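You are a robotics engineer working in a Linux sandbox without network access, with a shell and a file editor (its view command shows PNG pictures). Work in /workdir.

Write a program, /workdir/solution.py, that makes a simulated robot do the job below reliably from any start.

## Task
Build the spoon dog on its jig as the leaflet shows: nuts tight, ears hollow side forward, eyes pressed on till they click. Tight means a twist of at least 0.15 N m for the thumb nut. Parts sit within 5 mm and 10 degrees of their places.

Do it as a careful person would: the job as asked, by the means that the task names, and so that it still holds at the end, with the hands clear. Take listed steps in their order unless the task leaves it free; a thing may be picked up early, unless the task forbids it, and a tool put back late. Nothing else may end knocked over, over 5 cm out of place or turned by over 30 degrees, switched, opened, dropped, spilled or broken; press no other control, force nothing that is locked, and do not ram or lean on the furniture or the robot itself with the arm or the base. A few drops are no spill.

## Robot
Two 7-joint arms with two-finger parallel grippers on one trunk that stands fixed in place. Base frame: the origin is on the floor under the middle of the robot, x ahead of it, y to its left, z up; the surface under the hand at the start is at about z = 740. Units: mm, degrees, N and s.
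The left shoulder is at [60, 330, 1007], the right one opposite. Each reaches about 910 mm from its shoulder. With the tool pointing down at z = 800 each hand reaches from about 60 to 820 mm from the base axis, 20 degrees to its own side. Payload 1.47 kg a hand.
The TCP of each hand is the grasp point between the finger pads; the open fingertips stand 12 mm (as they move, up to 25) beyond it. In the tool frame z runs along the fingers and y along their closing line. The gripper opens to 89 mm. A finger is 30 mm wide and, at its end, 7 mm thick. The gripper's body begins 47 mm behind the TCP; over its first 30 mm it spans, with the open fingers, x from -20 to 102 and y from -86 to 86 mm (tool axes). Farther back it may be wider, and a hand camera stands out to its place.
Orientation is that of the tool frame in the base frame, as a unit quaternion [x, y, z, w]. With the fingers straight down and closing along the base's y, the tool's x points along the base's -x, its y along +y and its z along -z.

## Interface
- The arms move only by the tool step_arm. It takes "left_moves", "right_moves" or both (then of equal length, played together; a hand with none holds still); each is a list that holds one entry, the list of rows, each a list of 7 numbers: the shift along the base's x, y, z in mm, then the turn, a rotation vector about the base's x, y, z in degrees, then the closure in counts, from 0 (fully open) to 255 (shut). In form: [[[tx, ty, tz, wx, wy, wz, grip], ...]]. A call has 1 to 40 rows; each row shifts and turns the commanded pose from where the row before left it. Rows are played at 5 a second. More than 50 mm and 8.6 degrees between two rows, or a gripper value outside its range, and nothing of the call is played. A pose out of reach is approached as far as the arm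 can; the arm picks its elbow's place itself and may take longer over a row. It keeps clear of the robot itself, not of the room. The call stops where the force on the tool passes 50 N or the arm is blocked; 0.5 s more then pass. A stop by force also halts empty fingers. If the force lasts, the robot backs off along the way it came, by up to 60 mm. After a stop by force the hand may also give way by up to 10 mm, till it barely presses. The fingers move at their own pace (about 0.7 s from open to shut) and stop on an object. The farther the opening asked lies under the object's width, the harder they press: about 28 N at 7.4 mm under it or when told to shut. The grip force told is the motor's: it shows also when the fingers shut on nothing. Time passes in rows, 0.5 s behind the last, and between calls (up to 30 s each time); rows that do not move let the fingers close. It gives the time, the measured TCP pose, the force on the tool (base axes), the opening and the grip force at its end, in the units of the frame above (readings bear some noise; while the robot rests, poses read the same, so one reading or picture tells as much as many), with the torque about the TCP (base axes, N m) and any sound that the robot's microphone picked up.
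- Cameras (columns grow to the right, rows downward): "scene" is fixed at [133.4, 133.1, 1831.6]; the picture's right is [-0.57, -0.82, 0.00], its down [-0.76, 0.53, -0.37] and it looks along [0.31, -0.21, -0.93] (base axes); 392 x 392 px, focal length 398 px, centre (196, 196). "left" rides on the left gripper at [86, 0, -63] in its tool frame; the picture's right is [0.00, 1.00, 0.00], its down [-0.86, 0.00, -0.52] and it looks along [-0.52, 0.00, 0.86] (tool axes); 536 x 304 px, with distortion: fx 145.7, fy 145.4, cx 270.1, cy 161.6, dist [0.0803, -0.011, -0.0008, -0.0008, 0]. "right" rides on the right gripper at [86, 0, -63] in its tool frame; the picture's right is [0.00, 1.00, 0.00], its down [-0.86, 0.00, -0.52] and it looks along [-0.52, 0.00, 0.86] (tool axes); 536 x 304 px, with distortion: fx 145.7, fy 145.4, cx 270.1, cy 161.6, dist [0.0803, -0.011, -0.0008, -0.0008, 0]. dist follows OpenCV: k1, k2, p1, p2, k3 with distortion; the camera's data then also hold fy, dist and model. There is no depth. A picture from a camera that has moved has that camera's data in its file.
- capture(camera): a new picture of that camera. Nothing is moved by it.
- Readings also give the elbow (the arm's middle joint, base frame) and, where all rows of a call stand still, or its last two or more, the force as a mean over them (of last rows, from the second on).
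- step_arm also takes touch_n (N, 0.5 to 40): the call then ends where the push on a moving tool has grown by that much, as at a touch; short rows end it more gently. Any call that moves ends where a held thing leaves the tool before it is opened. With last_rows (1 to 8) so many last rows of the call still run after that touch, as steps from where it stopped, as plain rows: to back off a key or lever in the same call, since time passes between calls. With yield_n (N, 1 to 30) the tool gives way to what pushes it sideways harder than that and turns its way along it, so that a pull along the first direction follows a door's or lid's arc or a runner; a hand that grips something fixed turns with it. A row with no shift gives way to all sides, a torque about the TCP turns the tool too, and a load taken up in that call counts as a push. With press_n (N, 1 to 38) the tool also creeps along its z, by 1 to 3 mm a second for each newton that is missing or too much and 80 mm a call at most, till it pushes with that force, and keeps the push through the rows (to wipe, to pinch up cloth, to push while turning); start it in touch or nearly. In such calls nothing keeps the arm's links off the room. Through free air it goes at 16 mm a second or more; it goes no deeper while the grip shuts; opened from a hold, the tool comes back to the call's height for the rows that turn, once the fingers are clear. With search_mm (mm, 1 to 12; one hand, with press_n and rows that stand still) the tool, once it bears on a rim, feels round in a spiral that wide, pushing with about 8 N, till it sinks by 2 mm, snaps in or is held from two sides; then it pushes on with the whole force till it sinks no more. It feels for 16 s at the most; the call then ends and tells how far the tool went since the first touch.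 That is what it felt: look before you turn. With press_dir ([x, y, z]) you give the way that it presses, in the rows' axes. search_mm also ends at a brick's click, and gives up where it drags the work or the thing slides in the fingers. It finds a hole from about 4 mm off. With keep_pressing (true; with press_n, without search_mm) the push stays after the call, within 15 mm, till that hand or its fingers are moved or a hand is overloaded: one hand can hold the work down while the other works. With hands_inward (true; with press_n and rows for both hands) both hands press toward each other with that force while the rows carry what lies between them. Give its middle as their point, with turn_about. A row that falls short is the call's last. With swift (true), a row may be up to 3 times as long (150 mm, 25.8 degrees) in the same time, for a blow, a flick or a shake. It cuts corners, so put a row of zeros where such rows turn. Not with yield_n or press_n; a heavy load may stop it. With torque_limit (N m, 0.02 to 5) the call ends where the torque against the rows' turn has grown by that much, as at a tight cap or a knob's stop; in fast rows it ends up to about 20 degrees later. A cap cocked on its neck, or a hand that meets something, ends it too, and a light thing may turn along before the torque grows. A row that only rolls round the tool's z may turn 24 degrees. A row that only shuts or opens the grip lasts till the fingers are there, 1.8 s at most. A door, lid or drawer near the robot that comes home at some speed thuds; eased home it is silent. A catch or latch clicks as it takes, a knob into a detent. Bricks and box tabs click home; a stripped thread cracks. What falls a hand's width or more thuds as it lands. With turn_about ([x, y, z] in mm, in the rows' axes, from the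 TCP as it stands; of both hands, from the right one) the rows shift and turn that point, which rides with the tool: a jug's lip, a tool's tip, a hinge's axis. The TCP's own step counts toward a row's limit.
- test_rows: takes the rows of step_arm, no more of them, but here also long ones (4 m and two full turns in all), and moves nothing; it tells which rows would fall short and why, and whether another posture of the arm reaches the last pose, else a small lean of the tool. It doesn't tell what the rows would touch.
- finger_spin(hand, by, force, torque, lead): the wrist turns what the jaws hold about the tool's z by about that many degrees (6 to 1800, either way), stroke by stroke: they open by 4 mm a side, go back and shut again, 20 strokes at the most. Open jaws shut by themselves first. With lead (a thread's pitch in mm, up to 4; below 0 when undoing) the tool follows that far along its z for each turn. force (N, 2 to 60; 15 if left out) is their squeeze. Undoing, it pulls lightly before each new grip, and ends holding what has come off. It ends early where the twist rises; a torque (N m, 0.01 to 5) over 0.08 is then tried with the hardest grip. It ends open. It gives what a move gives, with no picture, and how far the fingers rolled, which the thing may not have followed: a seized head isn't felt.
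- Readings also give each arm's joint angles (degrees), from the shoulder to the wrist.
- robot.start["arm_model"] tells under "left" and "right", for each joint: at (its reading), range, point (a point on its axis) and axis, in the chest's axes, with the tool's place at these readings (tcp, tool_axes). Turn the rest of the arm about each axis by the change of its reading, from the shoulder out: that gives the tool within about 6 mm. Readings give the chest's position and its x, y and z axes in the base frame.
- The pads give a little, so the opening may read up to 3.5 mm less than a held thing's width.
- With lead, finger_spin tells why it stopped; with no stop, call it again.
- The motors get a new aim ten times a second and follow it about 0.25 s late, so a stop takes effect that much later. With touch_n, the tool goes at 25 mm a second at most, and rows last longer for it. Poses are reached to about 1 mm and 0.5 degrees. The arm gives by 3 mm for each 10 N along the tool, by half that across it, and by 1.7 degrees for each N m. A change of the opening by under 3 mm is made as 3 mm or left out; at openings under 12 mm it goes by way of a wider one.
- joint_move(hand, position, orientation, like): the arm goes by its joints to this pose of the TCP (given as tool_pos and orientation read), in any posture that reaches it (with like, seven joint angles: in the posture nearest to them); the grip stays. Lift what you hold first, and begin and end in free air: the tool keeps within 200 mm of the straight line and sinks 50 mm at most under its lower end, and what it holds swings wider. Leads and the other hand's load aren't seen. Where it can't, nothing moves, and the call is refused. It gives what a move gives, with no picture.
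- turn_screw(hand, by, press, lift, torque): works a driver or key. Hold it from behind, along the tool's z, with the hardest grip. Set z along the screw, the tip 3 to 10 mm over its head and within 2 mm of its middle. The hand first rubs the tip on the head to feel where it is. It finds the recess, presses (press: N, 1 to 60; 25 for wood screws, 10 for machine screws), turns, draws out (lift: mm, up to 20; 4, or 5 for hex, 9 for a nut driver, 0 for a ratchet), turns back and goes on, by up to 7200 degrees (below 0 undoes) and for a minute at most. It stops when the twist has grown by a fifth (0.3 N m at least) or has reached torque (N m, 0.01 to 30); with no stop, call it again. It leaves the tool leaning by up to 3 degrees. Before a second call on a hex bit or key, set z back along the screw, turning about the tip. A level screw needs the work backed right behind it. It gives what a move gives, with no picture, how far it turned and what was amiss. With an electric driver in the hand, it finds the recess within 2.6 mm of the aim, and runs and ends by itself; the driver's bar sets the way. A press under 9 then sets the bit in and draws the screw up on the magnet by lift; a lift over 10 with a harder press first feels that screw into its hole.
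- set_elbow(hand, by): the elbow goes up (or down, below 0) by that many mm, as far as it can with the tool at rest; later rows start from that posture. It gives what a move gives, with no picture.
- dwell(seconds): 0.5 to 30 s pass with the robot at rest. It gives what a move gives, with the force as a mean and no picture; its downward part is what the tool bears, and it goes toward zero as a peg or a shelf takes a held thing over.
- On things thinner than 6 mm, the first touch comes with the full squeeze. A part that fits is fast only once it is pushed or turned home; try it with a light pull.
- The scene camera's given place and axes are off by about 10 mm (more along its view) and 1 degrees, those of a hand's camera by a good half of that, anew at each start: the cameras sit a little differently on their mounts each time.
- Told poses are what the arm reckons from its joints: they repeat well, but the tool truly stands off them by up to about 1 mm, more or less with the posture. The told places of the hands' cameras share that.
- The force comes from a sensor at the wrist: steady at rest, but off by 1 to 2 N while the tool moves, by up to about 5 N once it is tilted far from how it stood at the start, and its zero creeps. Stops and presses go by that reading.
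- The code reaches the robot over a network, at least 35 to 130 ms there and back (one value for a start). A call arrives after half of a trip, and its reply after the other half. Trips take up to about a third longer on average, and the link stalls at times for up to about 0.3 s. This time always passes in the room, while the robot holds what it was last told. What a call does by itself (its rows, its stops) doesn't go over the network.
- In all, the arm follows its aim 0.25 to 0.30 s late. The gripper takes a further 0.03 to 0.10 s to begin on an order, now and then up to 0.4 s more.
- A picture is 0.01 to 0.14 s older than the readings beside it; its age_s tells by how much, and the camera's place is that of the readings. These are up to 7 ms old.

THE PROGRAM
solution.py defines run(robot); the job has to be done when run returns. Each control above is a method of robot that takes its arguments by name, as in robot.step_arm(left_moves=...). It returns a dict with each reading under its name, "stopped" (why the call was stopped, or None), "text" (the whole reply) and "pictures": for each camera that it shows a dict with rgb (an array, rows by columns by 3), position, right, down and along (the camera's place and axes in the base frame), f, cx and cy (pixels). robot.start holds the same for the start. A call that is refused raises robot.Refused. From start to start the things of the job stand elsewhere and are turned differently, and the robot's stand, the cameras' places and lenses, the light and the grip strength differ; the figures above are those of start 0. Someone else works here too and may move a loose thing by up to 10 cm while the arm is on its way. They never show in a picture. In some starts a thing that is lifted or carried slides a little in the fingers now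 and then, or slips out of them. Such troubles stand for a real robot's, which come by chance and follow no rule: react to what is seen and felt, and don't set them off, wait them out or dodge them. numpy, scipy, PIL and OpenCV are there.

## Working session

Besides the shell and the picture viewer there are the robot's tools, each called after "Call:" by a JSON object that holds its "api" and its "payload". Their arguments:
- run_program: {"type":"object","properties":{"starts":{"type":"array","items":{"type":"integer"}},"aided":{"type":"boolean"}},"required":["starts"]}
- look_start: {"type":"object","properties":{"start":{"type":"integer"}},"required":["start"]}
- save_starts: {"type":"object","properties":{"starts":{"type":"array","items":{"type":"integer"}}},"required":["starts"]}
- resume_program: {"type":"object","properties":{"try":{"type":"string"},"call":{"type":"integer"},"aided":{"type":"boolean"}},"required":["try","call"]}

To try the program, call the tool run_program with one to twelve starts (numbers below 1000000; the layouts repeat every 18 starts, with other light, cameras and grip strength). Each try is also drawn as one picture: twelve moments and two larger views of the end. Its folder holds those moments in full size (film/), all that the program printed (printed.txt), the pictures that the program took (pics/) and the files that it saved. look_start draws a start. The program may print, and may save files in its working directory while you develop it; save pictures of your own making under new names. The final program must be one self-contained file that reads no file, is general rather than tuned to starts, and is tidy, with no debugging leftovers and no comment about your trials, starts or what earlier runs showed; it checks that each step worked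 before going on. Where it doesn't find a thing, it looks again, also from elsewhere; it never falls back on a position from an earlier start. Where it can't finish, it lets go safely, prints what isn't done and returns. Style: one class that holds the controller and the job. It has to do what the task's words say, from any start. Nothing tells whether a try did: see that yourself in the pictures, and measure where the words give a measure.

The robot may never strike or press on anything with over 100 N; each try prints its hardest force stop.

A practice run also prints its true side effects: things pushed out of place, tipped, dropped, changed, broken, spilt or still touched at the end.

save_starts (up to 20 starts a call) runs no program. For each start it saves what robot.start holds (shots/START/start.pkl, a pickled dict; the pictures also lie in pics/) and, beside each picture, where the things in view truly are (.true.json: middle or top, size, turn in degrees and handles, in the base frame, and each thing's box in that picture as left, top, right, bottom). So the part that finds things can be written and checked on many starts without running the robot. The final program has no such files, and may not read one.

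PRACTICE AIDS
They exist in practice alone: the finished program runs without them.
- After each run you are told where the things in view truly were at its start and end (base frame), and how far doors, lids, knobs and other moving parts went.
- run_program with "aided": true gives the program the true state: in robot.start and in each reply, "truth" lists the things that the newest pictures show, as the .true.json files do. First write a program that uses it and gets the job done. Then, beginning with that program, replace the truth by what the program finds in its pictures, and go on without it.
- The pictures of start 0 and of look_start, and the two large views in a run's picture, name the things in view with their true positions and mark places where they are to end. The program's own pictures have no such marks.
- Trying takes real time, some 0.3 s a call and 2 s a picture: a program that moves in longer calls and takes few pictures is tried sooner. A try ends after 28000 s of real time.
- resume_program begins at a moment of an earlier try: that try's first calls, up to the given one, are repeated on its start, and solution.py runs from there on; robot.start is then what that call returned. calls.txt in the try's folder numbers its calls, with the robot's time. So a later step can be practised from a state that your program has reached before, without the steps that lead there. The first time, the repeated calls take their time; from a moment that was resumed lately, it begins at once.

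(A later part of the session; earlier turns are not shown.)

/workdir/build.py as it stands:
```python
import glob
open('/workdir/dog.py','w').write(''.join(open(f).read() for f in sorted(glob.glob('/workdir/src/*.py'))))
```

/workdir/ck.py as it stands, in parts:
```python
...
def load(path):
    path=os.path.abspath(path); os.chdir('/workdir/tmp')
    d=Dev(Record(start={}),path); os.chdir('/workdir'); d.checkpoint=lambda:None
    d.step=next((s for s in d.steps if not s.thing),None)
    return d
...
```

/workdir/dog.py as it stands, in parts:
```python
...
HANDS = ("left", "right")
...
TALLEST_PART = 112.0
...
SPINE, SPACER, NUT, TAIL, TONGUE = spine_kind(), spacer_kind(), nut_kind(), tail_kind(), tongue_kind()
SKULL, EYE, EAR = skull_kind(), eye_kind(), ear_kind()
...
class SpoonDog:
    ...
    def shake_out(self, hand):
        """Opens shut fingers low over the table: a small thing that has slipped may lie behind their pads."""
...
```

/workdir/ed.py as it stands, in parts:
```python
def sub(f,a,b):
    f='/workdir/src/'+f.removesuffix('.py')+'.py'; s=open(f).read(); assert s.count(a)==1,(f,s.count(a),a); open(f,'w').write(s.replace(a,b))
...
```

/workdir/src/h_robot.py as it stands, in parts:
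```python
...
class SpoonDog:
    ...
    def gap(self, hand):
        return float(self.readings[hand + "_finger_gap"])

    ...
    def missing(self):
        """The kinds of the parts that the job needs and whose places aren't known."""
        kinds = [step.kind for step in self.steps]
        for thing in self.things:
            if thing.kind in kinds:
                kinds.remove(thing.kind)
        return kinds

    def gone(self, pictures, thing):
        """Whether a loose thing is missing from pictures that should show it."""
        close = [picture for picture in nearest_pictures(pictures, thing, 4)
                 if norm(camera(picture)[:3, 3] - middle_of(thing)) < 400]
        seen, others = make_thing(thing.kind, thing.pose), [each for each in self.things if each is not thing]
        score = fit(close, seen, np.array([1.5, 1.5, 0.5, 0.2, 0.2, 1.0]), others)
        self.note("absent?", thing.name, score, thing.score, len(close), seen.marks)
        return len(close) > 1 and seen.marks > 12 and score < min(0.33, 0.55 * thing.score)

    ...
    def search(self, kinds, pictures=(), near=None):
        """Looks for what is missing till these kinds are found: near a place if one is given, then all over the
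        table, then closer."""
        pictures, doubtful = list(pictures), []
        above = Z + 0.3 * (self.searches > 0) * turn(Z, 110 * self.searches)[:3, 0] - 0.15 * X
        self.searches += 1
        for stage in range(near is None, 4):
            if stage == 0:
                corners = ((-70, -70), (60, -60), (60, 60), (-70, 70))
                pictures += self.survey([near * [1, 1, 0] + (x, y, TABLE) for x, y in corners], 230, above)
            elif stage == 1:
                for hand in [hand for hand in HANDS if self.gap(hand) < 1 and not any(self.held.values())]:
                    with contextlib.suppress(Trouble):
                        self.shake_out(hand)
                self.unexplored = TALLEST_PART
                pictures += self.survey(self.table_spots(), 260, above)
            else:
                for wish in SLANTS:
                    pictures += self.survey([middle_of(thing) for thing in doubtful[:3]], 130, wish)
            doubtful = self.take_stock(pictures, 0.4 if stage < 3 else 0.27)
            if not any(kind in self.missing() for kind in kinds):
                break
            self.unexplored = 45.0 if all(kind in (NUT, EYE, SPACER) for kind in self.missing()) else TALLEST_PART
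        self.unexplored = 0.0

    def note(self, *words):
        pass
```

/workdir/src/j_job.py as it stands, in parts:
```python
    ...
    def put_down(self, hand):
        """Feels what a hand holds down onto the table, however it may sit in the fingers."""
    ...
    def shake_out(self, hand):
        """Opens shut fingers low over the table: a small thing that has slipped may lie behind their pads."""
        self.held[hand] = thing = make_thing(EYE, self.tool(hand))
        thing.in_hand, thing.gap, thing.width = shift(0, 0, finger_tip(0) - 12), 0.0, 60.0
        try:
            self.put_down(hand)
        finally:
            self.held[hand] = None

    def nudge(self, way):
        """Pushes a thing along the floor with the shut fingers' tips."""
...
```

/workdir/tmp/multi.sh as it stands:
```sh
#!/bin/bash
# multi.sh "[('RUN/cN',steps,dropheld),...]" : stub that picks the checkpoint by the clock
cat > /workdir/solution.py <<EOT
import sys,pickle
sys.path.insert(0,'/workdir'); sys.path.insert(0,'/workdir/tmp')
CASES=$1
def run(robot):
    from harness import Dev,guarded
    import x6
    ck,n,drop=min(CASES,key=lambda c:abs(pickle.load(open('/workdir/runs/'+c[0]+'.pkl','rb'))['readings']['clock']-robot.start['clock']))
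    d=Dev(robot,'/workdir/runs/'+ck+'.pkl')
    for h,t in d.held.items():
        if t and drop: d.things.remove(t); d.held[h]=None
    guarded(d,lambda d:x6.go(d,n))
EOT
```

```bash
cd /workdir && cat tmp/x6.py ck.py harness.py; cat src/i_plan.py; ls runs/038_start54 | head -30; cat solution.py
```

```text
from harness import *
def go(d,mode):
    "do the next `mode` open steps only"
    try:
        for step in [s for s in d.steps if not s.thing][:int(mode)]: d.do(step)
    except Trouble: d.note('STOPPED',traceback.format_exc())
from harness import *
import os
def load(path):
    path=os.path.abspath(path); os.chdir('/workdir/tmp')
    d=Dev(Record(start={}),path); os.chdir('/workdir'); d.checkpoint=lambda:None
    d.step=next((s for s in d.steps if not s.thing),None)
    return d
def wstr(w): return '%s %s c%.1f w%.1f tip%s z%s y%s'%(w.hand[0],w.then,w.cost,w.width,fmt(apply(w.tool,finger_tip(w.width)*Z)),fmt(w.tool[:3,2]),fmt(w.tool[:3,1]))
def pic(run,i):
    p=pickle.load(open(f'/workdir/runs/{run}/p/{i}.pkl','rb')); p.load=p.load.astype(float); return p
def world(p): return [make_thing(KINDS[n],T) for n,T in p.world]
import sys,pickle,time,traceback,os
sys.path.insert(0,'/workdir')
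from dog import *
np.set_printoptions(precision=1,suppress=True,linewidth=200)
KINDS={k.name:k for k in (JIG,LEAFLET,SPOON_BOARD,FITTINGS_BOARD,SPINE,*LEGS.values(),NUT,EYE,SPACER,TAIL,TONGUE,SKULL,EAR)}
def fmt(x):
    if isinstance(x,(float,np.floating)): return '%.2f'%x
    if isinstance(x,np.ndarray): return '['+' '.join('%.1f'%v if abs(v)<100 else '%.0f'%v for v in x.ravel())+']'
    if isinstance(x,(list,tuple)): return '('+' '.join(fmt(v) for v in x)+')'
    return str(x)
class Dev(SpoonDog):
    def __init__(s,robot,resume=None):
        s.log=open('log.txt','w',buffering=1); s.pics=[]; s.tag=''; s.n=0; s.np=0; s.start=robot.start; s.resumed=bool(resume); s.last=False
        if resume:
            c=pickle.load(open(resume,'rb')); now=dict(robot.start); robot.start={**c['start'],**now}; s.start=robot.start
        super().__init__(robot)
        if resume:
            s.n=c['n']; s.mounts.update(c['mounts']); s.grip=c['grip']; s.unexplored=0.0; s.readings={**c['readings'],**now}
            for name,extra in c['things']:
                t=make_thing(KINDS[name],np.eye(4)); vars(t).update(extra); s.things.append(t)
            s.jig=s.things[0]
            for h,i in c['held'].items(): s.held[h]=None if i is None else s.things[i]
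            for st,i in zip(s.steps,c['done']): st.thing=None if i is None else s.things[i]; st.fast=i is not None
    def checkpoint(s):
        ix=lambda t:s.things.index(t) if t in s.things else None
        pickle.dump(dict(n=s.n,start={k:v for k,v in s.start.items() if k in('arm_model','chest position')},mounts=s.mounts,grip=s.grip,
          readings={k:v for k,v in s.readings.items() if k not in('pictures',)},
          things=[(t.name,{k:v for k,v in vars(t).items() if k not in vars(t.kind) and k!='kind'}) for t in s.things],
          held={h:ix(t) for h,t in s.held.items()},done=[ix(st.thing) for st in s.steps]),open(f'c{s.n}.pkl','wb'))
    def note(s,*w):
        if w[0]=="route" and w[2]<=24 and w[3]!="none": return
        if w[0]=="absent?" and not (w[4]>1 and w[5]>12 and w[2]<0.36) or w[0]=="  first fit" and w[1]>0.5: return
        print('[%d t%.0f c%.0f p%d]'%(s.n,s.readings['clock'],time.process_time(),s.np),*[fmt(x) for x in w],file=s.log)
    def call(s,control,**a):
        s.n+=1
        r=super().call(control,**a)
        s.truth=r.get('truth')
        if r.get('stopped') and 'touch_n' not in a: s.note('stopped',control,r['stopped'])
        if 'left_tool_pos' in r or 'right_tool_pos' in r:
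            with open('calls.log','a') as f: print(s.n,control,{k:v for k,v in a.items() if not k.endswith('_moves')},repr(r.get('text'))[:1500],file=f)
        return r
    def picture(s,hand):
        p=super().picture(hand); q=Record(**vars(p)); q.n=s.n; q.truth=s.truth; q.tag=s.tag; q.world=[(t.name,t.pose.copy()) for t in s.things]; q.load=q.load.astype(np.float16)
        q.held={h:(t.name,t.in_hand.copy()) for h,t in s.held.items() if t}
        os.makedirs('p',exist_ok=True); pickle.dump(q,open(f'p/{s.np}.pkl','wb')); s.np+=1; return p
    def do(s,step):
        if s.resumed and step.thing and step.fast and not s.last: return
        s.checkpoint(); s.note('=====',step.name); s.tag=step.name
        return super().do(step)
    def prepare(s):
        if not s.resumed: super().prepare()
    def last_look(s):
        s.last=True; s.checkpoint(); s.note('===== last look'); super().last_look()
    def measure_hold(s,hand,*a):
        r=super().measure_hold(hand,*a); s.versus(s.held[hand]); return r
    def look_closely(s,thing):
        super().look_closely(thing); s.versus(thing)
    def versus(s,t):
        tr=[x for x in (s.truth or []) if t.name.split()[-1] in x['name'] and 'board' not in x['name']] if isinstance(s.truth,list) else []
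        if tr:
            x=min(tr,key=lambda x:norm(middle_of(t)-x['centre'])); s.note('   truth',middle_of(t)-x['centre'],'tilt',angle(t.pose[:3,2],Z),x.get('tilt'))
    def plan(s,things,step):
        s.checkpoint()
        return super().plan(things,step)
    def mount(s,step,way):
        s.checkpoint(); s.note('--- mount')
        return super().mount(step,way)
def guarded(d,f):
    try: f(d)
    except Exception: print(traceback.format_exc()[-160:]); d.note(traceback.format_exc())
    import resource; d.note('END',resource.getrusage(resource.RUSAGE_SELF).ru_maxrss//1024,'MB')
def _logged(name):
    def f(s,*a,**k):
        try: return getattr(SpoonDog,name)(s,*a,**k)
        except Blocked as t: s.note('blocked',name,t); raise
    setattr(Dev,name,f)
for _n in ('look_at','travel'): _logged(_n)

    # ------------------------------------------------------------ choosing grasps

    def holder(self, thing):
        return next((hand for hand in HANDS if self.held[hand] is thing), None)

    def strain(self, hand, tools):
        """A quick guess at how ill each tool pose suits a hand."""
        way, place = tools[..., :3, 2], tools[..., :3, 3]
        stretch, lean = norm(place - 270 * way - self.arms[hand].point[1]), angle(way, -Z)
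        tips = place[..., 2] + 23 * way[..., 2] - 15 * np.abs(tools[..., 2, 0])
        body = place[..., 2] - 70 * way[..., 2] - 45 * np.sqrt(1.001 - way[..., 2] ** 2)
        fine = (stretch < 745) & (lean < 125) & (np.minimum(tips, body) > TABLE)
        return np.where(fine, (lean / 40) ** 2 + (np.maximum(0, stretch - 660) / 50) ** 2, np.inf)

    def grasp_cost(self, hand, tools, grasps, points, margin, arrives, spins):
        """How tight and awkward it is to come and go with the tool at each pose; infinite if it can't be done."""
        clear = np.zeros(len(tools))
        sites = np.unique(np.column_stack([grasps.width, grasps.centre]), axis=0, return_inverse=True)[1].ravel()
        for site in range(sites.max() + 1):
            free = np.flatnonzero(sites == site)
            width, centre = grasps.width[free[0]], apply(tools[free], 20 * Z[None]).mean((0, 1))
            near = around(points, centre)
            free = free[hand_clearance(tools[free], opening(width), near[norm(near - centre) < 24], margin) >= margin]
            clear[free] = np.inf
            moves = [(opening(width), 0, shift(0, 0, -back)) for back in (0, 25, 50, 75)]
            moves += [(width, rise, np.eye(4)) for rise in (0, 15, 35)[:3 if arrives else 1]]
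            moves += [(width + 13, -2, turn(Z, degrees)) for degrees in range(0, 180, 30) if spins and arrives]
            for gap, rise, move in moves:
                clear[free] = np.minimum(clear[free], self.room(shift(rise * Z) @ tools[free] @ move, gap, near))
                free = free[clear[free] >= margin]
        cost = np.where(clear >= margin, (np.maximum(0, 5 - clear) / 2.5) ** 2, np.inf)
        for move, worst in ((0, np.inf), (30, np.inf), (75, 5.0)):
            free = np.isfinite(cost)
            moved = shift(0, 0, 45) @ tools[free] if arrives and move == 30 else tools[free] @ shift(0, 0, -move)
            cost[free] += np.minimum(self.posture_cost(hand, moved, thinned(points, 12.0))[0] / 3, worst)
        return cost

    def cheapest(self, hand, thing, start=True, goals=None, screwed=False, count=1, limit=30.0, rough=False):
        """The cheapest grasps with which a hand can take a thing where it is, let go of it at one of the goals,
        or both."""
        held = self.held[hand] is thing
        more = (rough_grasps if rough else low_grasps)(thing, self.things) if start and not held else ()
        grasps = together([grasps_of(thing.kind), *more])
        for way in self.shunned:
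            if way.hand == hand and way.thing.kind is thing.kind and way.then != "nudge":
                grasps.cost += 1.5 * ((norm(grasps.centre - way.centre) + np.abs(grasps.width - way.width) < 1)
                                      & (angle(grasps.tool[:, :3, 2], way.tool[:3, 2]) < 20))
        if held:
            grasps = Record(tool=inv(thing.in_hand)[None], cost=np.zeros(1), width=np.array([thing.width]),
                            centre=thing.centre[None], low=np.zeros(1, bool))
        if screwed:
            grasps = some(grasps, along_axis(grasps))
        stations = [thing.pose @ thing.likes] * (start and not held) + [goals] * (goals is not None)
        points = self.obstacles(hand, thing, with_other=False)
        tools = [poses @ grasps.tool[:, None] for poses in stations]
        costs = [self.strain(hand, each) for each in tools]
        sure = [np.full(each.shape, np.inf) for each in costs]
        for side in list(range(len(stations)))[::-1] * (40 if len(grasps.cost) else 0):
            total = np.sort(grasps.cost + sum(each.min(1) for each in sure))
            bound = min(limit, total[min(count, len(total)) - 1] - 0.7)
            hope = costs[side] + (grasps.cost + sum(each.min(1) for each in costs if each is not costs[side]))[:, None]
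            open_ = np.flatnonzero((hope < bound) & np.isinf(sure[side]) & (costs[side] < sure[side].min(1)[:, None]))
            if len(open_):
                at = np.unravel_index(open_[np.argsort(hope.ravel()[open_])[:300]], hope.shape)
                costs[side][at] += self.grasp_cost(hand, tools[side][at], some(grasps, at[0]), points,
                                                   0.3 if held else 1.3, stations[side] is goals, screwed)
                sure[side][at] = costs[side][at]
        total = grasps.cost + sum(each.min(1) for each in sure)
        grasps.cost = total
        return [Record(**vars(some(grasps, at)), hand=hand, thing=thing, then="mount",
                       poses=[poses[each[at].argmin()] for poses, each in zip(stations, sure)])
                for at in np.argsort(total)[:count] if total[at] < limit]

    def free_ground(self, thing):
        """For each cell of the ground, how far it is from the other things and from the table's rim."""
        ground = ground_at(TABLE)
        free = on_table(ground, self.jig, 20) & ~on_slab(ground, self.jig, -25)
        free &= ground[..., 0] < self.jig.pose[0, 3] + 100
        for each in self.things:
            if each.slab:
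                free &= ~on_slab(ground, each)
            elif each is not thing:
                free[ground_cells(apply(each.pose, each.points))] = False
        return cv2.distanceTransform(np.uint8(free), cv2.DIST_L2, 5) * CELL

    def hands_for(self, thing):
        return [self.holder(thing)] if self.holder(thing) else HANDS

    def places_aside(self, thing, rests):
        """For the three best free spots on the table, the poses in which a thing may be left there."""
        room = self.free_ground(thing)
        spots = ground_at(TABLE)[::6, ::6][room[::6, ::6] > 12]
        poses = np.array([spin @ shift(-apply(rest, thing.middle) * [1, 1, 0]) @ rest
                          for rest in rests for spin in SPINS[::2]])
        shapes = apply(poses, thinned(thing.points, 6 + thing.radius / 4))
        free = np.array([room[ground_cells(shapes + spot)].min(1) for spot in spots]).reshape(-1, len(poses))
        stretch = np.max([norm((spots - arm.point[0])[:, :2]) for arm in self.arms.values()], 0)
        worth = np.percentile(free, 80, axis=1).clip(0, 60) + free.max(1).clip(0, 25)
        worth -= 0.3 * np.maximum(stretch - 580, 0) + 0.3 * np.maximum(330 - spots[:, 0], 0)
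        worth -= 0.04 * norm((spots - middle_of(thing))[:, :2]) + 0.25 * np.maximum(130 - from_rim(spots, self.jig), 0)
        worth[free.max(1) < 8] = -np.inf
        for _ in range(3):
            if np.isfinite(worth).any():
                best = worth.argmax()
                worth[norm(spots - spots[best]) < 60] = -np.inf
                yield shift(spots[best] + Z) @ poses[free[best] >= min(20, 0.7 * free[best].max())]

    def ways_aside(self, thing, rests):
        """Ways to set a thing down on the table in one of these resting poses."""
        for goals, hand in itertools.product(self.places_aside(thing, rests), self.hands_for(thing)):
            for way in self.cheapest(hand, thing, goals=goals):
                way.then = "set down"
                yield way

    def ways_by_table(self, thing, rests, goals, screwed, changes):
        """Ways to a goal that set the thing down and take it anew, with that many more changes of grasp."""
        for way in self.ways_aside(thing, rests):
            lying = make_thing(thing.kind, way.poses[-1])
            if thing.kind in STEADY and lying.pose[2, 2] > 0.9:
                lying.pose = levelled(lying.pose, thing.middle)
            set_down(lying, self.things)
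            self.things[self.things.index(thing)] = lying
            way.cost += 3 + min((each.cost for each in self.ways(lying, goals, screwed, changes)), default=np.inf)
            self.things[self.things.index(lying)] = thing
            yield way

    def meeting(self, giver, gives, takes, thing):
        """The cost and pose of the best place in the air for a thing on which both hands have these grasps."""
        grasps, joints = {giver: gives, other(giver): takes}, {}
        base = pose(Rotation.align_vectors(-Y, grasps["left"][:3, 2] - grasps["right"][:3, 2])[0].as_matrix())
        x, y = self.jig.pose[:2, 3]
        places = [shift(x - back, y / 3, z) for back, z in ((90, 855), (110, 900), (55, 900), (110, 970), (55, 970))]
        turns = np.array([turn(Z, yaw) @ turn(X, roll) @ turn(Y, pitch)
                          for yaw in (-25, 0, 25) for roll in (-25, 0, 25) for pitch in range(0, 360, 30)])
        poses = np.concatenate([place @ turns @ base @ shift(-thing.middle) for place in places])
        points = thinned(np.concatenate([apply(each.pose, each.points) for each in self.things
                                         if each is not thing and not self.holder(each)] + [TRUNK]), 10.0)
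        cost = sum(0.2 * self.strain(hand, poses @ grasp) for hand, grasp in grasps.items())
        cost += 0.3 * fall_risk(apply(poses, thing.middle[None])[:, 0], self.jig) - 1
        poses, cost = poses[np.argsort(cost)[:260]], np.sort(cost)[:260]
        load = apply(poses, thinned(thing.points, 12.0))
        clear = np.minimum(cKDTree(points).query(load, distance_upper_bound=30)[0], load[..., 2] - TABLE).min(1)
        for grasp in grasps.values():
            clear[clear >= 24] = self.room(poses[clear >= 24] @ grasp, 30, points)
        cost[clear < 24] = np.inf
        poses, cost = poses[np.argsort(cost)[:70]], np.sort(cost)[:70]
        for hand, grasp in grasps.items():
            awkward, joints[hand] = self.posture_cost(hand, poses @ grasp, points)
            cost += awkward + self.posture_cost(hand, poses @ grasp @ shift(0, 0, -70), points)[0] / 2
        cost[self.between_arms(giver, joints[giver], joints[other(giver)]) < 10] = np.inf
        return cost.min(), poses[cost.argmin()]

    def ways_by_air(self, thing, giver, goals, screwed):
        """Ways to a goal that pass the thing from one hand to the other."""
        taking = self.cheapest(other(giver), thing, False, goals, screwed, 150, 9.0)
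        giving = self.cheapest(giver, thing, count=300, limit=12.0) if taking else []
        if not giving:
            return
        likes = thing.likes[::3]
        gives = np.array([way.tool for way in giving])
        takes = np.array([like @ way.tool for way in taking for like in likes])
        cost = np.add.outer([way.cost for way in giving], np.repeat([way.cost for way in taking], len(likes)))
        cost += (np.maximum(0, 95 - angle(gives[:, None, :3, 2], takes[:, :3, 2])) / 18) ** 2
        order, count = np.argsort(cost, axis=None)[:16000], 0
        for first, second in (np.unravel_index(order[at:at + 800], cost.shape) for at in range(0, len(order), 800)):
            widths = np.array([(giving[a].width, taking[b // len(likes)].width) for a, b in zip(first, second)])
            between, clear = inv(gives[first]) @ takes[second], np.zeros(len(first))
            for mine, theirs in np.unique(widths, axis=0):
                free = np.flatnonzero((widths == (mine, theirs)).all(1))
                clear[free] = 6.0
                moments = ((between, opening(theirs), mine), (inv(between), opening(mine), theirs),
                           (between, theirs, mine), (between @ shift(0, 0, -20), opening(theirs), mine))
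                for poses, gap, their_gap in moments:
                    room = hand_clearance(poses[free], gap, hand_points(round(their_gap)), 6.0)
                    clear[free] = np.minimum(clear[free], room)
                    free = free[clear[free] > 1.8]
            total = np.where(clear > 1.8, cost[first, second] + (6 - clear) ** 2 / 6, np.inf)
            for at in np.argsort(total)[:min(3, np.isfinite(total).sum())]:
                way, onward = Record(**vars(giving[first[at]])), taking[second[at] // len(likes)]
                awkward, way.meeting = self.meeting(giver, way.tool, takes[second[at]], thing)
                way.taker = Record(hand=other(giver), tool=takes[second[at]], width=onward.width,
                                   centre=apply(likes[second[at] % len(likes)], onward.centre), low=False, then="mount")
                way.cost, way.then = total[at] + awkward + 3, "pass"
                count += np.isfinite(awkward)
                yield way
            if count >= 4:
                return

    def ways(self, thing, goals, screwed, changes):
        """Ways to bring a thing to one of the goals with that many changes of grasp."""
        hands, steady = self.hands_for(thing), thing.kind in STEADY
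        if changes == 0:
            return [way for hand in hands for way in self.cheapest(hand, thing, True, goals, screwed)]
        if changes == 1:
            ways = [way for hand in hands for way in self.ways_by_air(thing, hand, goals, screwed)]
            count = 4 * (steady or not any(np.isfinite(way.cost) for way in ways))
            by_table = self.ways_by_table(thing, usual_rests(thing), goals, screwed, 0)
            return ways + list(itertools.islice(by_table, count))
        ways = [way for aside in itertools.islice(self.places_aside(thing, thing.rests[:1]), int(steady))
                for hand in hands for way in self.ways_by_air(thing, hand, aside, False)]
        for rest in thing.rests[1:4]:
            if not any(np.isfinite(way.cost) for way in ways):
                ways += itertools.islice(self.ways_by_table(thing, [rest], goals, screwed, 1), 1)
        return ways

    def plan(self, things, step):
        """The cheapest way to bring one of the things to a step's seat. A hold in which mounting has failed
        is soon given up."""
        goals, ways = self.find(step.support).pose @ step.seat @ step.kind.likes, []
        for changes, good, fair in ((0, 3, 16 if self.holder(things[0]) else 9), (1, 14, np.inf), (2, np.inf, np.inf)):
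            for thing in things:
                for way in self.ways(thing, goals, step.finish == "screw", changes):
                    way.cost += 8 * thing.misses * (changes == 0)
                    ways.append(way)
                if min((way.cost for way in ways), default=np.inf) < good:
                    break
            best = min(ways, key=lambda way: way.cost, default=None)
            if best and best.cost < fair:
                return best
        return self.way_out(things[0])

    def free_run(self, own, way, points):
        """How far a thing's points can be pushed that way before they meet a step, the points or the table's rim."""
        moved = own + np.arange(0, 55, 3)[:, None, None] * way
        stuck = (cKDTree(points).query(moved, distance_upper_bound=3)[0] < 2.5) | (from_rim(moved, self.jig) < 60)
        stuck = (stuck | (moved[..., 2] < floor_under(moved, self.things, -1.0) - 1)).sum(1)
        return 3 * np.append(stuck > np.minimum.accumulate(stuck) + 3, True).argmax() - 3

    def strokes(self, thing, way):
        """For each hand the best stroke with which its shut fingers push a thing that way."""
        own = apply(thing.pose, thinned(thing.points, 2.5))
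        points = self.obstacles(HANDS[0], thing, with_other=False)
        run, near = self.free_run(own, way, points), around(points, middle_of(thing) + 15 * way)
        if run < 9:
            return
        tools, cost = pushing_poses(own, way, floor_under(own[None, own[:, 2].argmin()], self.things, 0.0)[0])
        starts, free, lengths = shift(-5 * way) @ tools, np.argsort(cost), np.zeros(len(tools))
        for back in (0, 12, 25, 45):
            free = free[self.room(starts[free] @ shift(0, 0, -back), 0, near) > 1.8][:400]
        for length in range(0, run + 1, 3):
            free = free[self.room(shift(length * way) @ tools[free], 0, near) > 1.8]
            lengths[free] = length
        free = np.flatnonzero(lengths >= 9)
        for hand in HANDS if len(free) else ():
            total = cost[free] - lengths[free] / 12 + self.strain(hand, tools[free])
            for poses in (tools[free], starts[free] @ shift(0, 0, -45)):
                total += self.posture_cost(hand, poses, thinned(points, 12.0))[0] / 2
            if np.isfinite(total).any():
                at = free[total.argmin()]
                yield Record(hand=hand, thing=thing, then="nudge", cost=total.min(), start=starts[at],
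                             move=lengths[at] * way, push=(lengths[at] + 5) * way)

    def nudges(self, thing):
        """Ways to push a small thing along the floor, the cheaper the better it can be taken where it ends."""
        tried = sum(way.then == "nudge" and way.thing.kind is thing.kind for way in self.shunned)
        ground = cKDTree(self.obstacles(HANDS[0], thing, with_other=False)[:, :2])
        for spin in SPINS[tried % 2::2] if thing.radius < 30 and tried < 8 else ():
            way = min(self.strokes(thing, spin[:3, 0]), key=lambda way: way.cost, default=None)
            if way:
                before, thing.pose = thing.pose, shift(way.move) @ thing.pose
                set_down(thing, self.things)
                grasps = [each.cost for hand in HANDS for each in self.cheapest(hand, thing, limit=10.0)]
                way.cost += 5 + 0.5 * tried + 0.6 * min(grasps, default=15.0)
                way.cost -= min(ground.query(middle_of(thing)[:2])[0], 50) / 20
                thing.pose = before
                yield way

    def way_out(self, thing):
        """A way to push a thing from where it lies ill, or to take it anyhow and put it down elsewhere."""
        ways = [way for hand in HANDS if not self.holder(thing) for way in self.cheapest(hand, thing, rough=True)]
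        for way in ways:
            way.then = "put down"
        if not self.holder(thing) and all(way.cost > 6 for way in ways):
            ways += self.nudges(thing)
        if not ways:
            raise Lost(thing, f"there is no way to bring the {thing.name} to its place")
        return min(ways, key=lambda way: way.cost)
c777.pkl
calls.log
calls.txt
film
film.png
log.txt
p
pics
printed.txt
solution.py
import sys,pickle
sys.path.insert(0,'/workdir'); sys.path.insert(0,'/workdir/tmp')
CASES=[('035_start54/c777',1,True),('035_start59/c915',2,False),('035_start55/c933',1,False)]
def run(robot):
    from harness import Dev,guarded
    import x6
    ck,n,drop=min(CASES,key=lambda c:abs(pickle.load(open('/workdir/runs/'+c[0]+'.pkl','rb'))['readings']['clock']-robot.start['clock']))
    d=Dev(robot,'/workdir/runs/'+ck+'.pkl')
    for h,t in d.held.items():
        if t and drop: d.things.remove(t); d.held[h]=None
    guarded(d,lambda d:x6.go(d,n))
```

```bash
cd /workdir && export OPENBLAS_NUM_THREADS=1 OMP_NUM_THREADS=1; cat > tmp/t_sh.py <<'E'
from ck import *
d=load('runs/035_start54/c777.pkl')
for h,t in d.held.items():
    if t: print(h,t.name,d.gap(h)); d.things.remove(t); d.held[h]=None
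print({h:d.gap(h) for h in HANDS})
d.readings['left_finger_gap']=0.0
d.park=lambda h:None
d.travel=lambda h,T,*a:print('travel',T)
d.feel=lambda *a:print('feel')
d.let_go=lambda *a:print('let go')
try: d.shake_out('left')
except Trouble as t: print('T',t)
E
./py tmp/t_sh.py; grep -n "set_gap\|left_finger_gap" /dev/null; ./cl 038_start54 778 976 right | awk '{print $NF}' | uniq -c; grep -c . runs/038_start54/calls.txt; sed -n 770,782p runs/038_start54/calls.txt | cut -c1-200
```

```text
left eye 11.5
{'left': 11.5, 'right': 60.5}
travel [[ -0.9  -0.5   0.  370. ]
 [ -0.5   0.9   0.  -70. ]
 [ -0.    0.   -1.  796.1]
 [  0.    0.    0.    1. ]]
feel
let go
    124 60.5
978
770 1945.7 s step_arm
771 1945.8 s capture
772 1947.7 s step_arm
773 1947.8 s capture
774 1949.0 s step_arm
775 1950.5 s step_arm
776 1951.5 s step_arm
777 1953.1 s step_arm
778 1962.1 s step_arm
779 1963.1 s step_arm
780 1966.6 s step_arm
781 1966.7 s capture
782 1969.8 s step_arm
```

```bash
cd /workdir && cat > tmp/e17.py <<'E'
from ed import *
sub('src/h_robot.py','''                for hand in [hand for hand in HANDS if self.gap(hand) < 1 and not any(self.held.values())]:
                    with contextlib.suppress(Trouble):
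                        self.shake_out(hand)
                self.unexplored = TALLEST_PART
''','''                self.unexplored = 0.0
                for hand in HANDS:
                    if self.gap(hand) < 1 and self.only_small_missing() and not any(self.held.values()):
                        self.shake_out(hand)
                self.unexplored = TALLEST_PART
''')
sub('src/h_robot.py','''45.0 if all(kind in (NUT, EYE, SPACER) for kind in self.missing()) else TALLEST_PART''','''45.0 if self.only_small_missing() else TALLEST_PART''')
sub('src/h_robot.py','''    def gone(self, pictures, thing):''','''    def only_small_missing(self):
        return all(kind in (NUT, EYE, SPACER) for kind in self.missing())

    def gone(self, pictures, thing):''')
sub('src/j_job.py','''        try:
            self.put_down(hand)
        finally:
            self.held[hand] = None
''','''        with contextlib.suppress(Trouble):
            self.put_down(hand)
        self.note("shaken out", hand, self.gap(hand))
        self.held[hand] = None
''')
E
cat ed.py | head -20; ./py tmp/e17.py && python3 build.py && python3 final.py; bash tmp/multi.sh "[('035_start54/c777',1,True)]"
```

```text
def sub(f,a,b):
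    f='/workdir/src/'+f.removesuffix('.py')+'.py'; s=open(f).read(); assert s.count(a)==1,(f,s.count(a),a); open(f,'w').write(s.replace(a,b))
def between(f,a,b,new):
    f='/workdir/src/'+f.removesuffix('.py')+'.py'; s=open(f).read(); i=s.index(a); j=s.index(b,i+1) if b else len(s); open(f,'w').write(s[:i]+new+s[j:])Traceback (most recent call last):
  File "/workdir/tmp/e17.py", line 2, in <module>
    sub('src/h_robot.py','''                for hand in [hand for hand in HANDS if self.gap(hand) < 1 and not any(self.held.values())]:
    ~~~^^^^^^^^^^^^^^^^^^^^^^^^^^^^^^^^^^^^^^^^^^^^^^^^^^^^^^^^^^^^^^^^^^^^^^^^^^^^^^^^^^^^^^^^^^^^^^^^^^^^^^^^^^^^^^^^^^^^^^^^^^^^^^^^
                        with contextlib.suppress(Trouble):
                        ^^^^^^^^^^^^^^^^^^^^^^^^^^^^^^^^^^
    ...<6 lines>...
                    self.unexplored = TALLEST_PART
                    ^^^^^^^^^^^^^^^^^^^^^^^^^^^^^^
    ''')
    ^^^^
  File "/workdir/ed.py", line 2, in sub
    f='/workdir/src/'+f.removesuffix('.py')+'.py'; s=open(f).read(); assert s.count(a)==1,(f,s.count(a),a); open(f,'w').write(s.replace(a,b))
                                                     ~~~~^^^
FileNotFoundError: [Errno 2] No such file or directory: '/workdir/src/src/h_robot.py'
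```

```bash
cd /workdir && sed -i "s#'src/h_robot.py'#'h_robot'#; s#'src/j_job.py'#'j_job'#" tmp/e17.py && ./py tmp/e17.py && python3 build.py && python3 final.py; bash tmp/multi.sh "[('035_start54/c777',1,True)]"
```

```text
long/ws 1447     offsets = [(side, height) for side in (0, -9, 9) for height in (1.5, 5, 13.5) if floor + height < max(top - 3, floor + 2)]
2904 lines
```

```bash
cd /workdir && grep -n "def pushing_poses" -A22 src/g_grasp.py
```

```text
111:def pushing_poses(own, way, floor):
112-    """Tool poses in which the shut fingers' tips are about to push a thing's points that way along the floor,
113-    and how ill they do it."""
114-    across, centre, top = np.cross(Z, way), own.mean(0), own[:, 2].max()
115-    turns = DOWNWARD[DOWNWARD[:, :3, 2] @ way > -0.4] @ shift(0, 0, -finger_tip(0))
116-    turns[:, 2, 3] += floor - apply(turns, hand_points(0))[..., 2].min(1)
117-    offsets = [(side, height) for side in (0, -9, 9) for height in (1.5, 5, 13.5) if floor + height < max(top - 3, floor + 2)]
118-    tools = np.concatenate([shift(centre * [1, 1, 0] + side * across + height * Z) @ turns for side, height in offsets])
119-    backs = np.arange(((centre - own) @ way).max() + 24, 0, -2.0)
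120-    touches = np.array([hand_clearance(shift(-back * way) @ tools, 0, own, 1.0) < 0.5 for back in backs])
121-    tools[:, :3, 3] -= backs[touches.argmax(0), None] * way
122-    distance = hand_distance(apply(inv(tools), own).reshape(-1, 3), 0).reshape(len(tools), -1)
123-    nearest = distance < distance.min(1, keepdims=True) + 0.8
124-    askew = nearest @ ((own - centre) @ across) / nearest.sum(1) / (own @ across).std()
125-    cost = (askew / 0.6) ** 2 + np.repeat(np.abs(offsets) @ [0.03, 0.04], len(turns))
126-    fine = touches.any(0) & ~touches[0] & (cost < 2.5)
127-    return tools[fine], cost[fine]
128-
129-
130-def usual_rests(thing):
131-    """The poses in which a thing is best set down. One with a round foot may lean, as it rights itself."""
132-    if thing.kind in (NUT, EYE) and thing.pose[2, 2] < 0.9:
133-        leans = (15, 30) if thing.kind is EYE else (15,)
```

Call:
{"api": "resume_program", "payload": {"try": "035_start54", "call": 779, "aided": true}}

```text
start 54: the program ran to its end; ended at 2162 s after 89 calls; force stops 0; side effects: none; picture: runs/039_start54/film.png
truly, at the start (base frame, mm): spoon spine middle [432.0, 186.0, 759.0], turned 30.0 degrees; spoon tongue middle [475.0, 340.0, 768.0], turned -86.0 degrees; spoon skull middle [381.0, 321.0, 779.0], turned -86.0 degrees; right hind leg middle [489.0, -249.0, 791.0], turned -95.0 degrees; left hind leg middle [714.0, -357.0, 795.0], turned -82.0 degrees; right front leg middle [597.0, -240.0, 791.0], turned -97.0 degrees; left front leg middle [497.0, -359.0, 795.0], turned 66.0 degrees; spoon ear middle [400.0, -175.0, 780.0], turned -90.0 degrees; spoon ear middle [400.0, -225.0, 780.0], turned -90.0 degrees; spoon tail middle [400.0, -286.0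, 793.0], turned -90.0 degrees; spacer ring middle [400.0, -330.0, 759.0], turned -90.0 degrees; spacer ring middle [400.0, -375.0, 759.0], turned -90.0 degrees; thumb nut middle [600.0, -164.0, 749.0], turned -92.0 degrees; thumb nut middle [282.0, -371.0, 749.0], turned 163.0 degrees; thumb nut middle [605.0, -383.0, 749.0], turned 87.0 degrees; bead eye middle [411.0, -98.0, 746.0], turned -42.0 degrees
truly, at the end (base frame, mm): spoon spine middle [520.0, 54.0, 869.0], turned -90.0 degrees; spoon tongue middle [522.0, 161.0, 884.0], turned -92.0 degrees; spoon skull middle [522.0, 144.0, 895.0], turned -93.0 degrees; right hind leg middle [542.0, -29.0, 803.0], turned -88.0 degrees; left hind leg middle [499.0, -29.0, 807.0], turned -90.0 degrees; right front leg middle [541.0, 85.0, 803.0], turned -89.0 degrees; left front leg middle [496.0, 82.0, 807.0], turned -85.0 degrees; spoon ear middle [397.0, -177.0, 780.0], turned -90.0 degrees; spoon ear middle [400.0, -227.0, 780.0], turned -90.0 degrees; spoon tail middle [523.0, -84.0, 886.0], turned -90.0 degrees; spacer ring middle [520.0, -48.0, 865.0], turned -71.0 degrees; spacer ring middle [520.0, 53.0, 865.0], turned -86.0 degrees; thumb nut middle [520.0, 53.0, 877.0], turned -38.0 degrees; thumb nut middle [520.0, 107.0, 907.0], turned -13.0 degrees; thumb nut middle [520.0, -47.0, 877.0], turned -19.0 degrees; bead eye middle [514.0, 155.0, 904.0], turned -146.0 degrees
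```

```bash
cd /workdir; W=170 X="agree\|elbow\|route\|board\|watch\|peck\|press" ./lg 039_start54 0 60
```

```text
[777 p0] ===== right eye
[788 p4] found ()
[793 p4] shaken out left 83.50
[793 p4] tight left -40.19 [0.0 61.3] 342.32
[819 p16] found ((eye 0.46 [347 146 746]))
[826 p19] closely eye 0.46 0.75 [347 147 746] up [0.5 -0.9 -0.0] moved 0.96
[826 p19]    truth [-0.1 -0.5 -0.2] tilt 91.81 90
[826 p19] way eye left mount 10.83 width 11.60 tip [0.0 1.0 15.7] z [0.0 1.0 -0.0] leans (2 90)
[833 p22] locate eye 0.74 was 0.75 [-0.5 0.6 -0.5 2.0 1.9 -4.2]
[835 p22] at grasp eye [-0.2 -0.2 -0.0]
[836 p22] closed 12.20 for 11.60 (0.10 -0.30 0.60)
[836 p22] lift 0 7.73 7.73 12.00
[837 p22] --- mount
[843 p25] align skull 0.57 291 [-0.3 -0.3 1.0 -0.2 -0.6 -0.2]
[850 p27] in hand eye 0 0 0.67 78 [0.9 0.3 -0.9] [0.0 2.7 0.6]
[850 p27]    truth [18.0 -0.4 24.9] tilt 2.59 0
[855 p27]   in after 1 right eye [-0.2 0.5 1.4]
[859 p27] heard snap
[860 p27] eased -1.60 (2.10 0.80 4.60)
[866 p29] inspect right eye 0.65 43 [-0.7 -0.3 -0.1] [0.0 -0.9 0.0]
[866 p29] END 198 MB
```

```bash
cd /workdir && cat > tmp/e18.py <<'E'
from ed import *
sub('g_grasp','''    offsets = [(side, height) for side in (0, -9, 9) for height in (1.5, 5, 13.5) if floor + height < max(top - 3, floor + 2)]
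''','''    offsets = [(side, height) for side in (0, -9, 9) for height in (1.5, 5, 13.5) if height < max(top - floor - 3, 2)]
''')
E
./py tmp/e18.py && ./rs && python3 final.py && cat solution.py && cp src/*.py bak/src_ctx11a/
```

```text
2904 lines
import sys
sys.path.insert(0,'/workdir')
RESUME=None
def run(robot):
    from harness import Dev,guarded
    guarded(Dev(robot,RESUME),lambda d:d.build())
```

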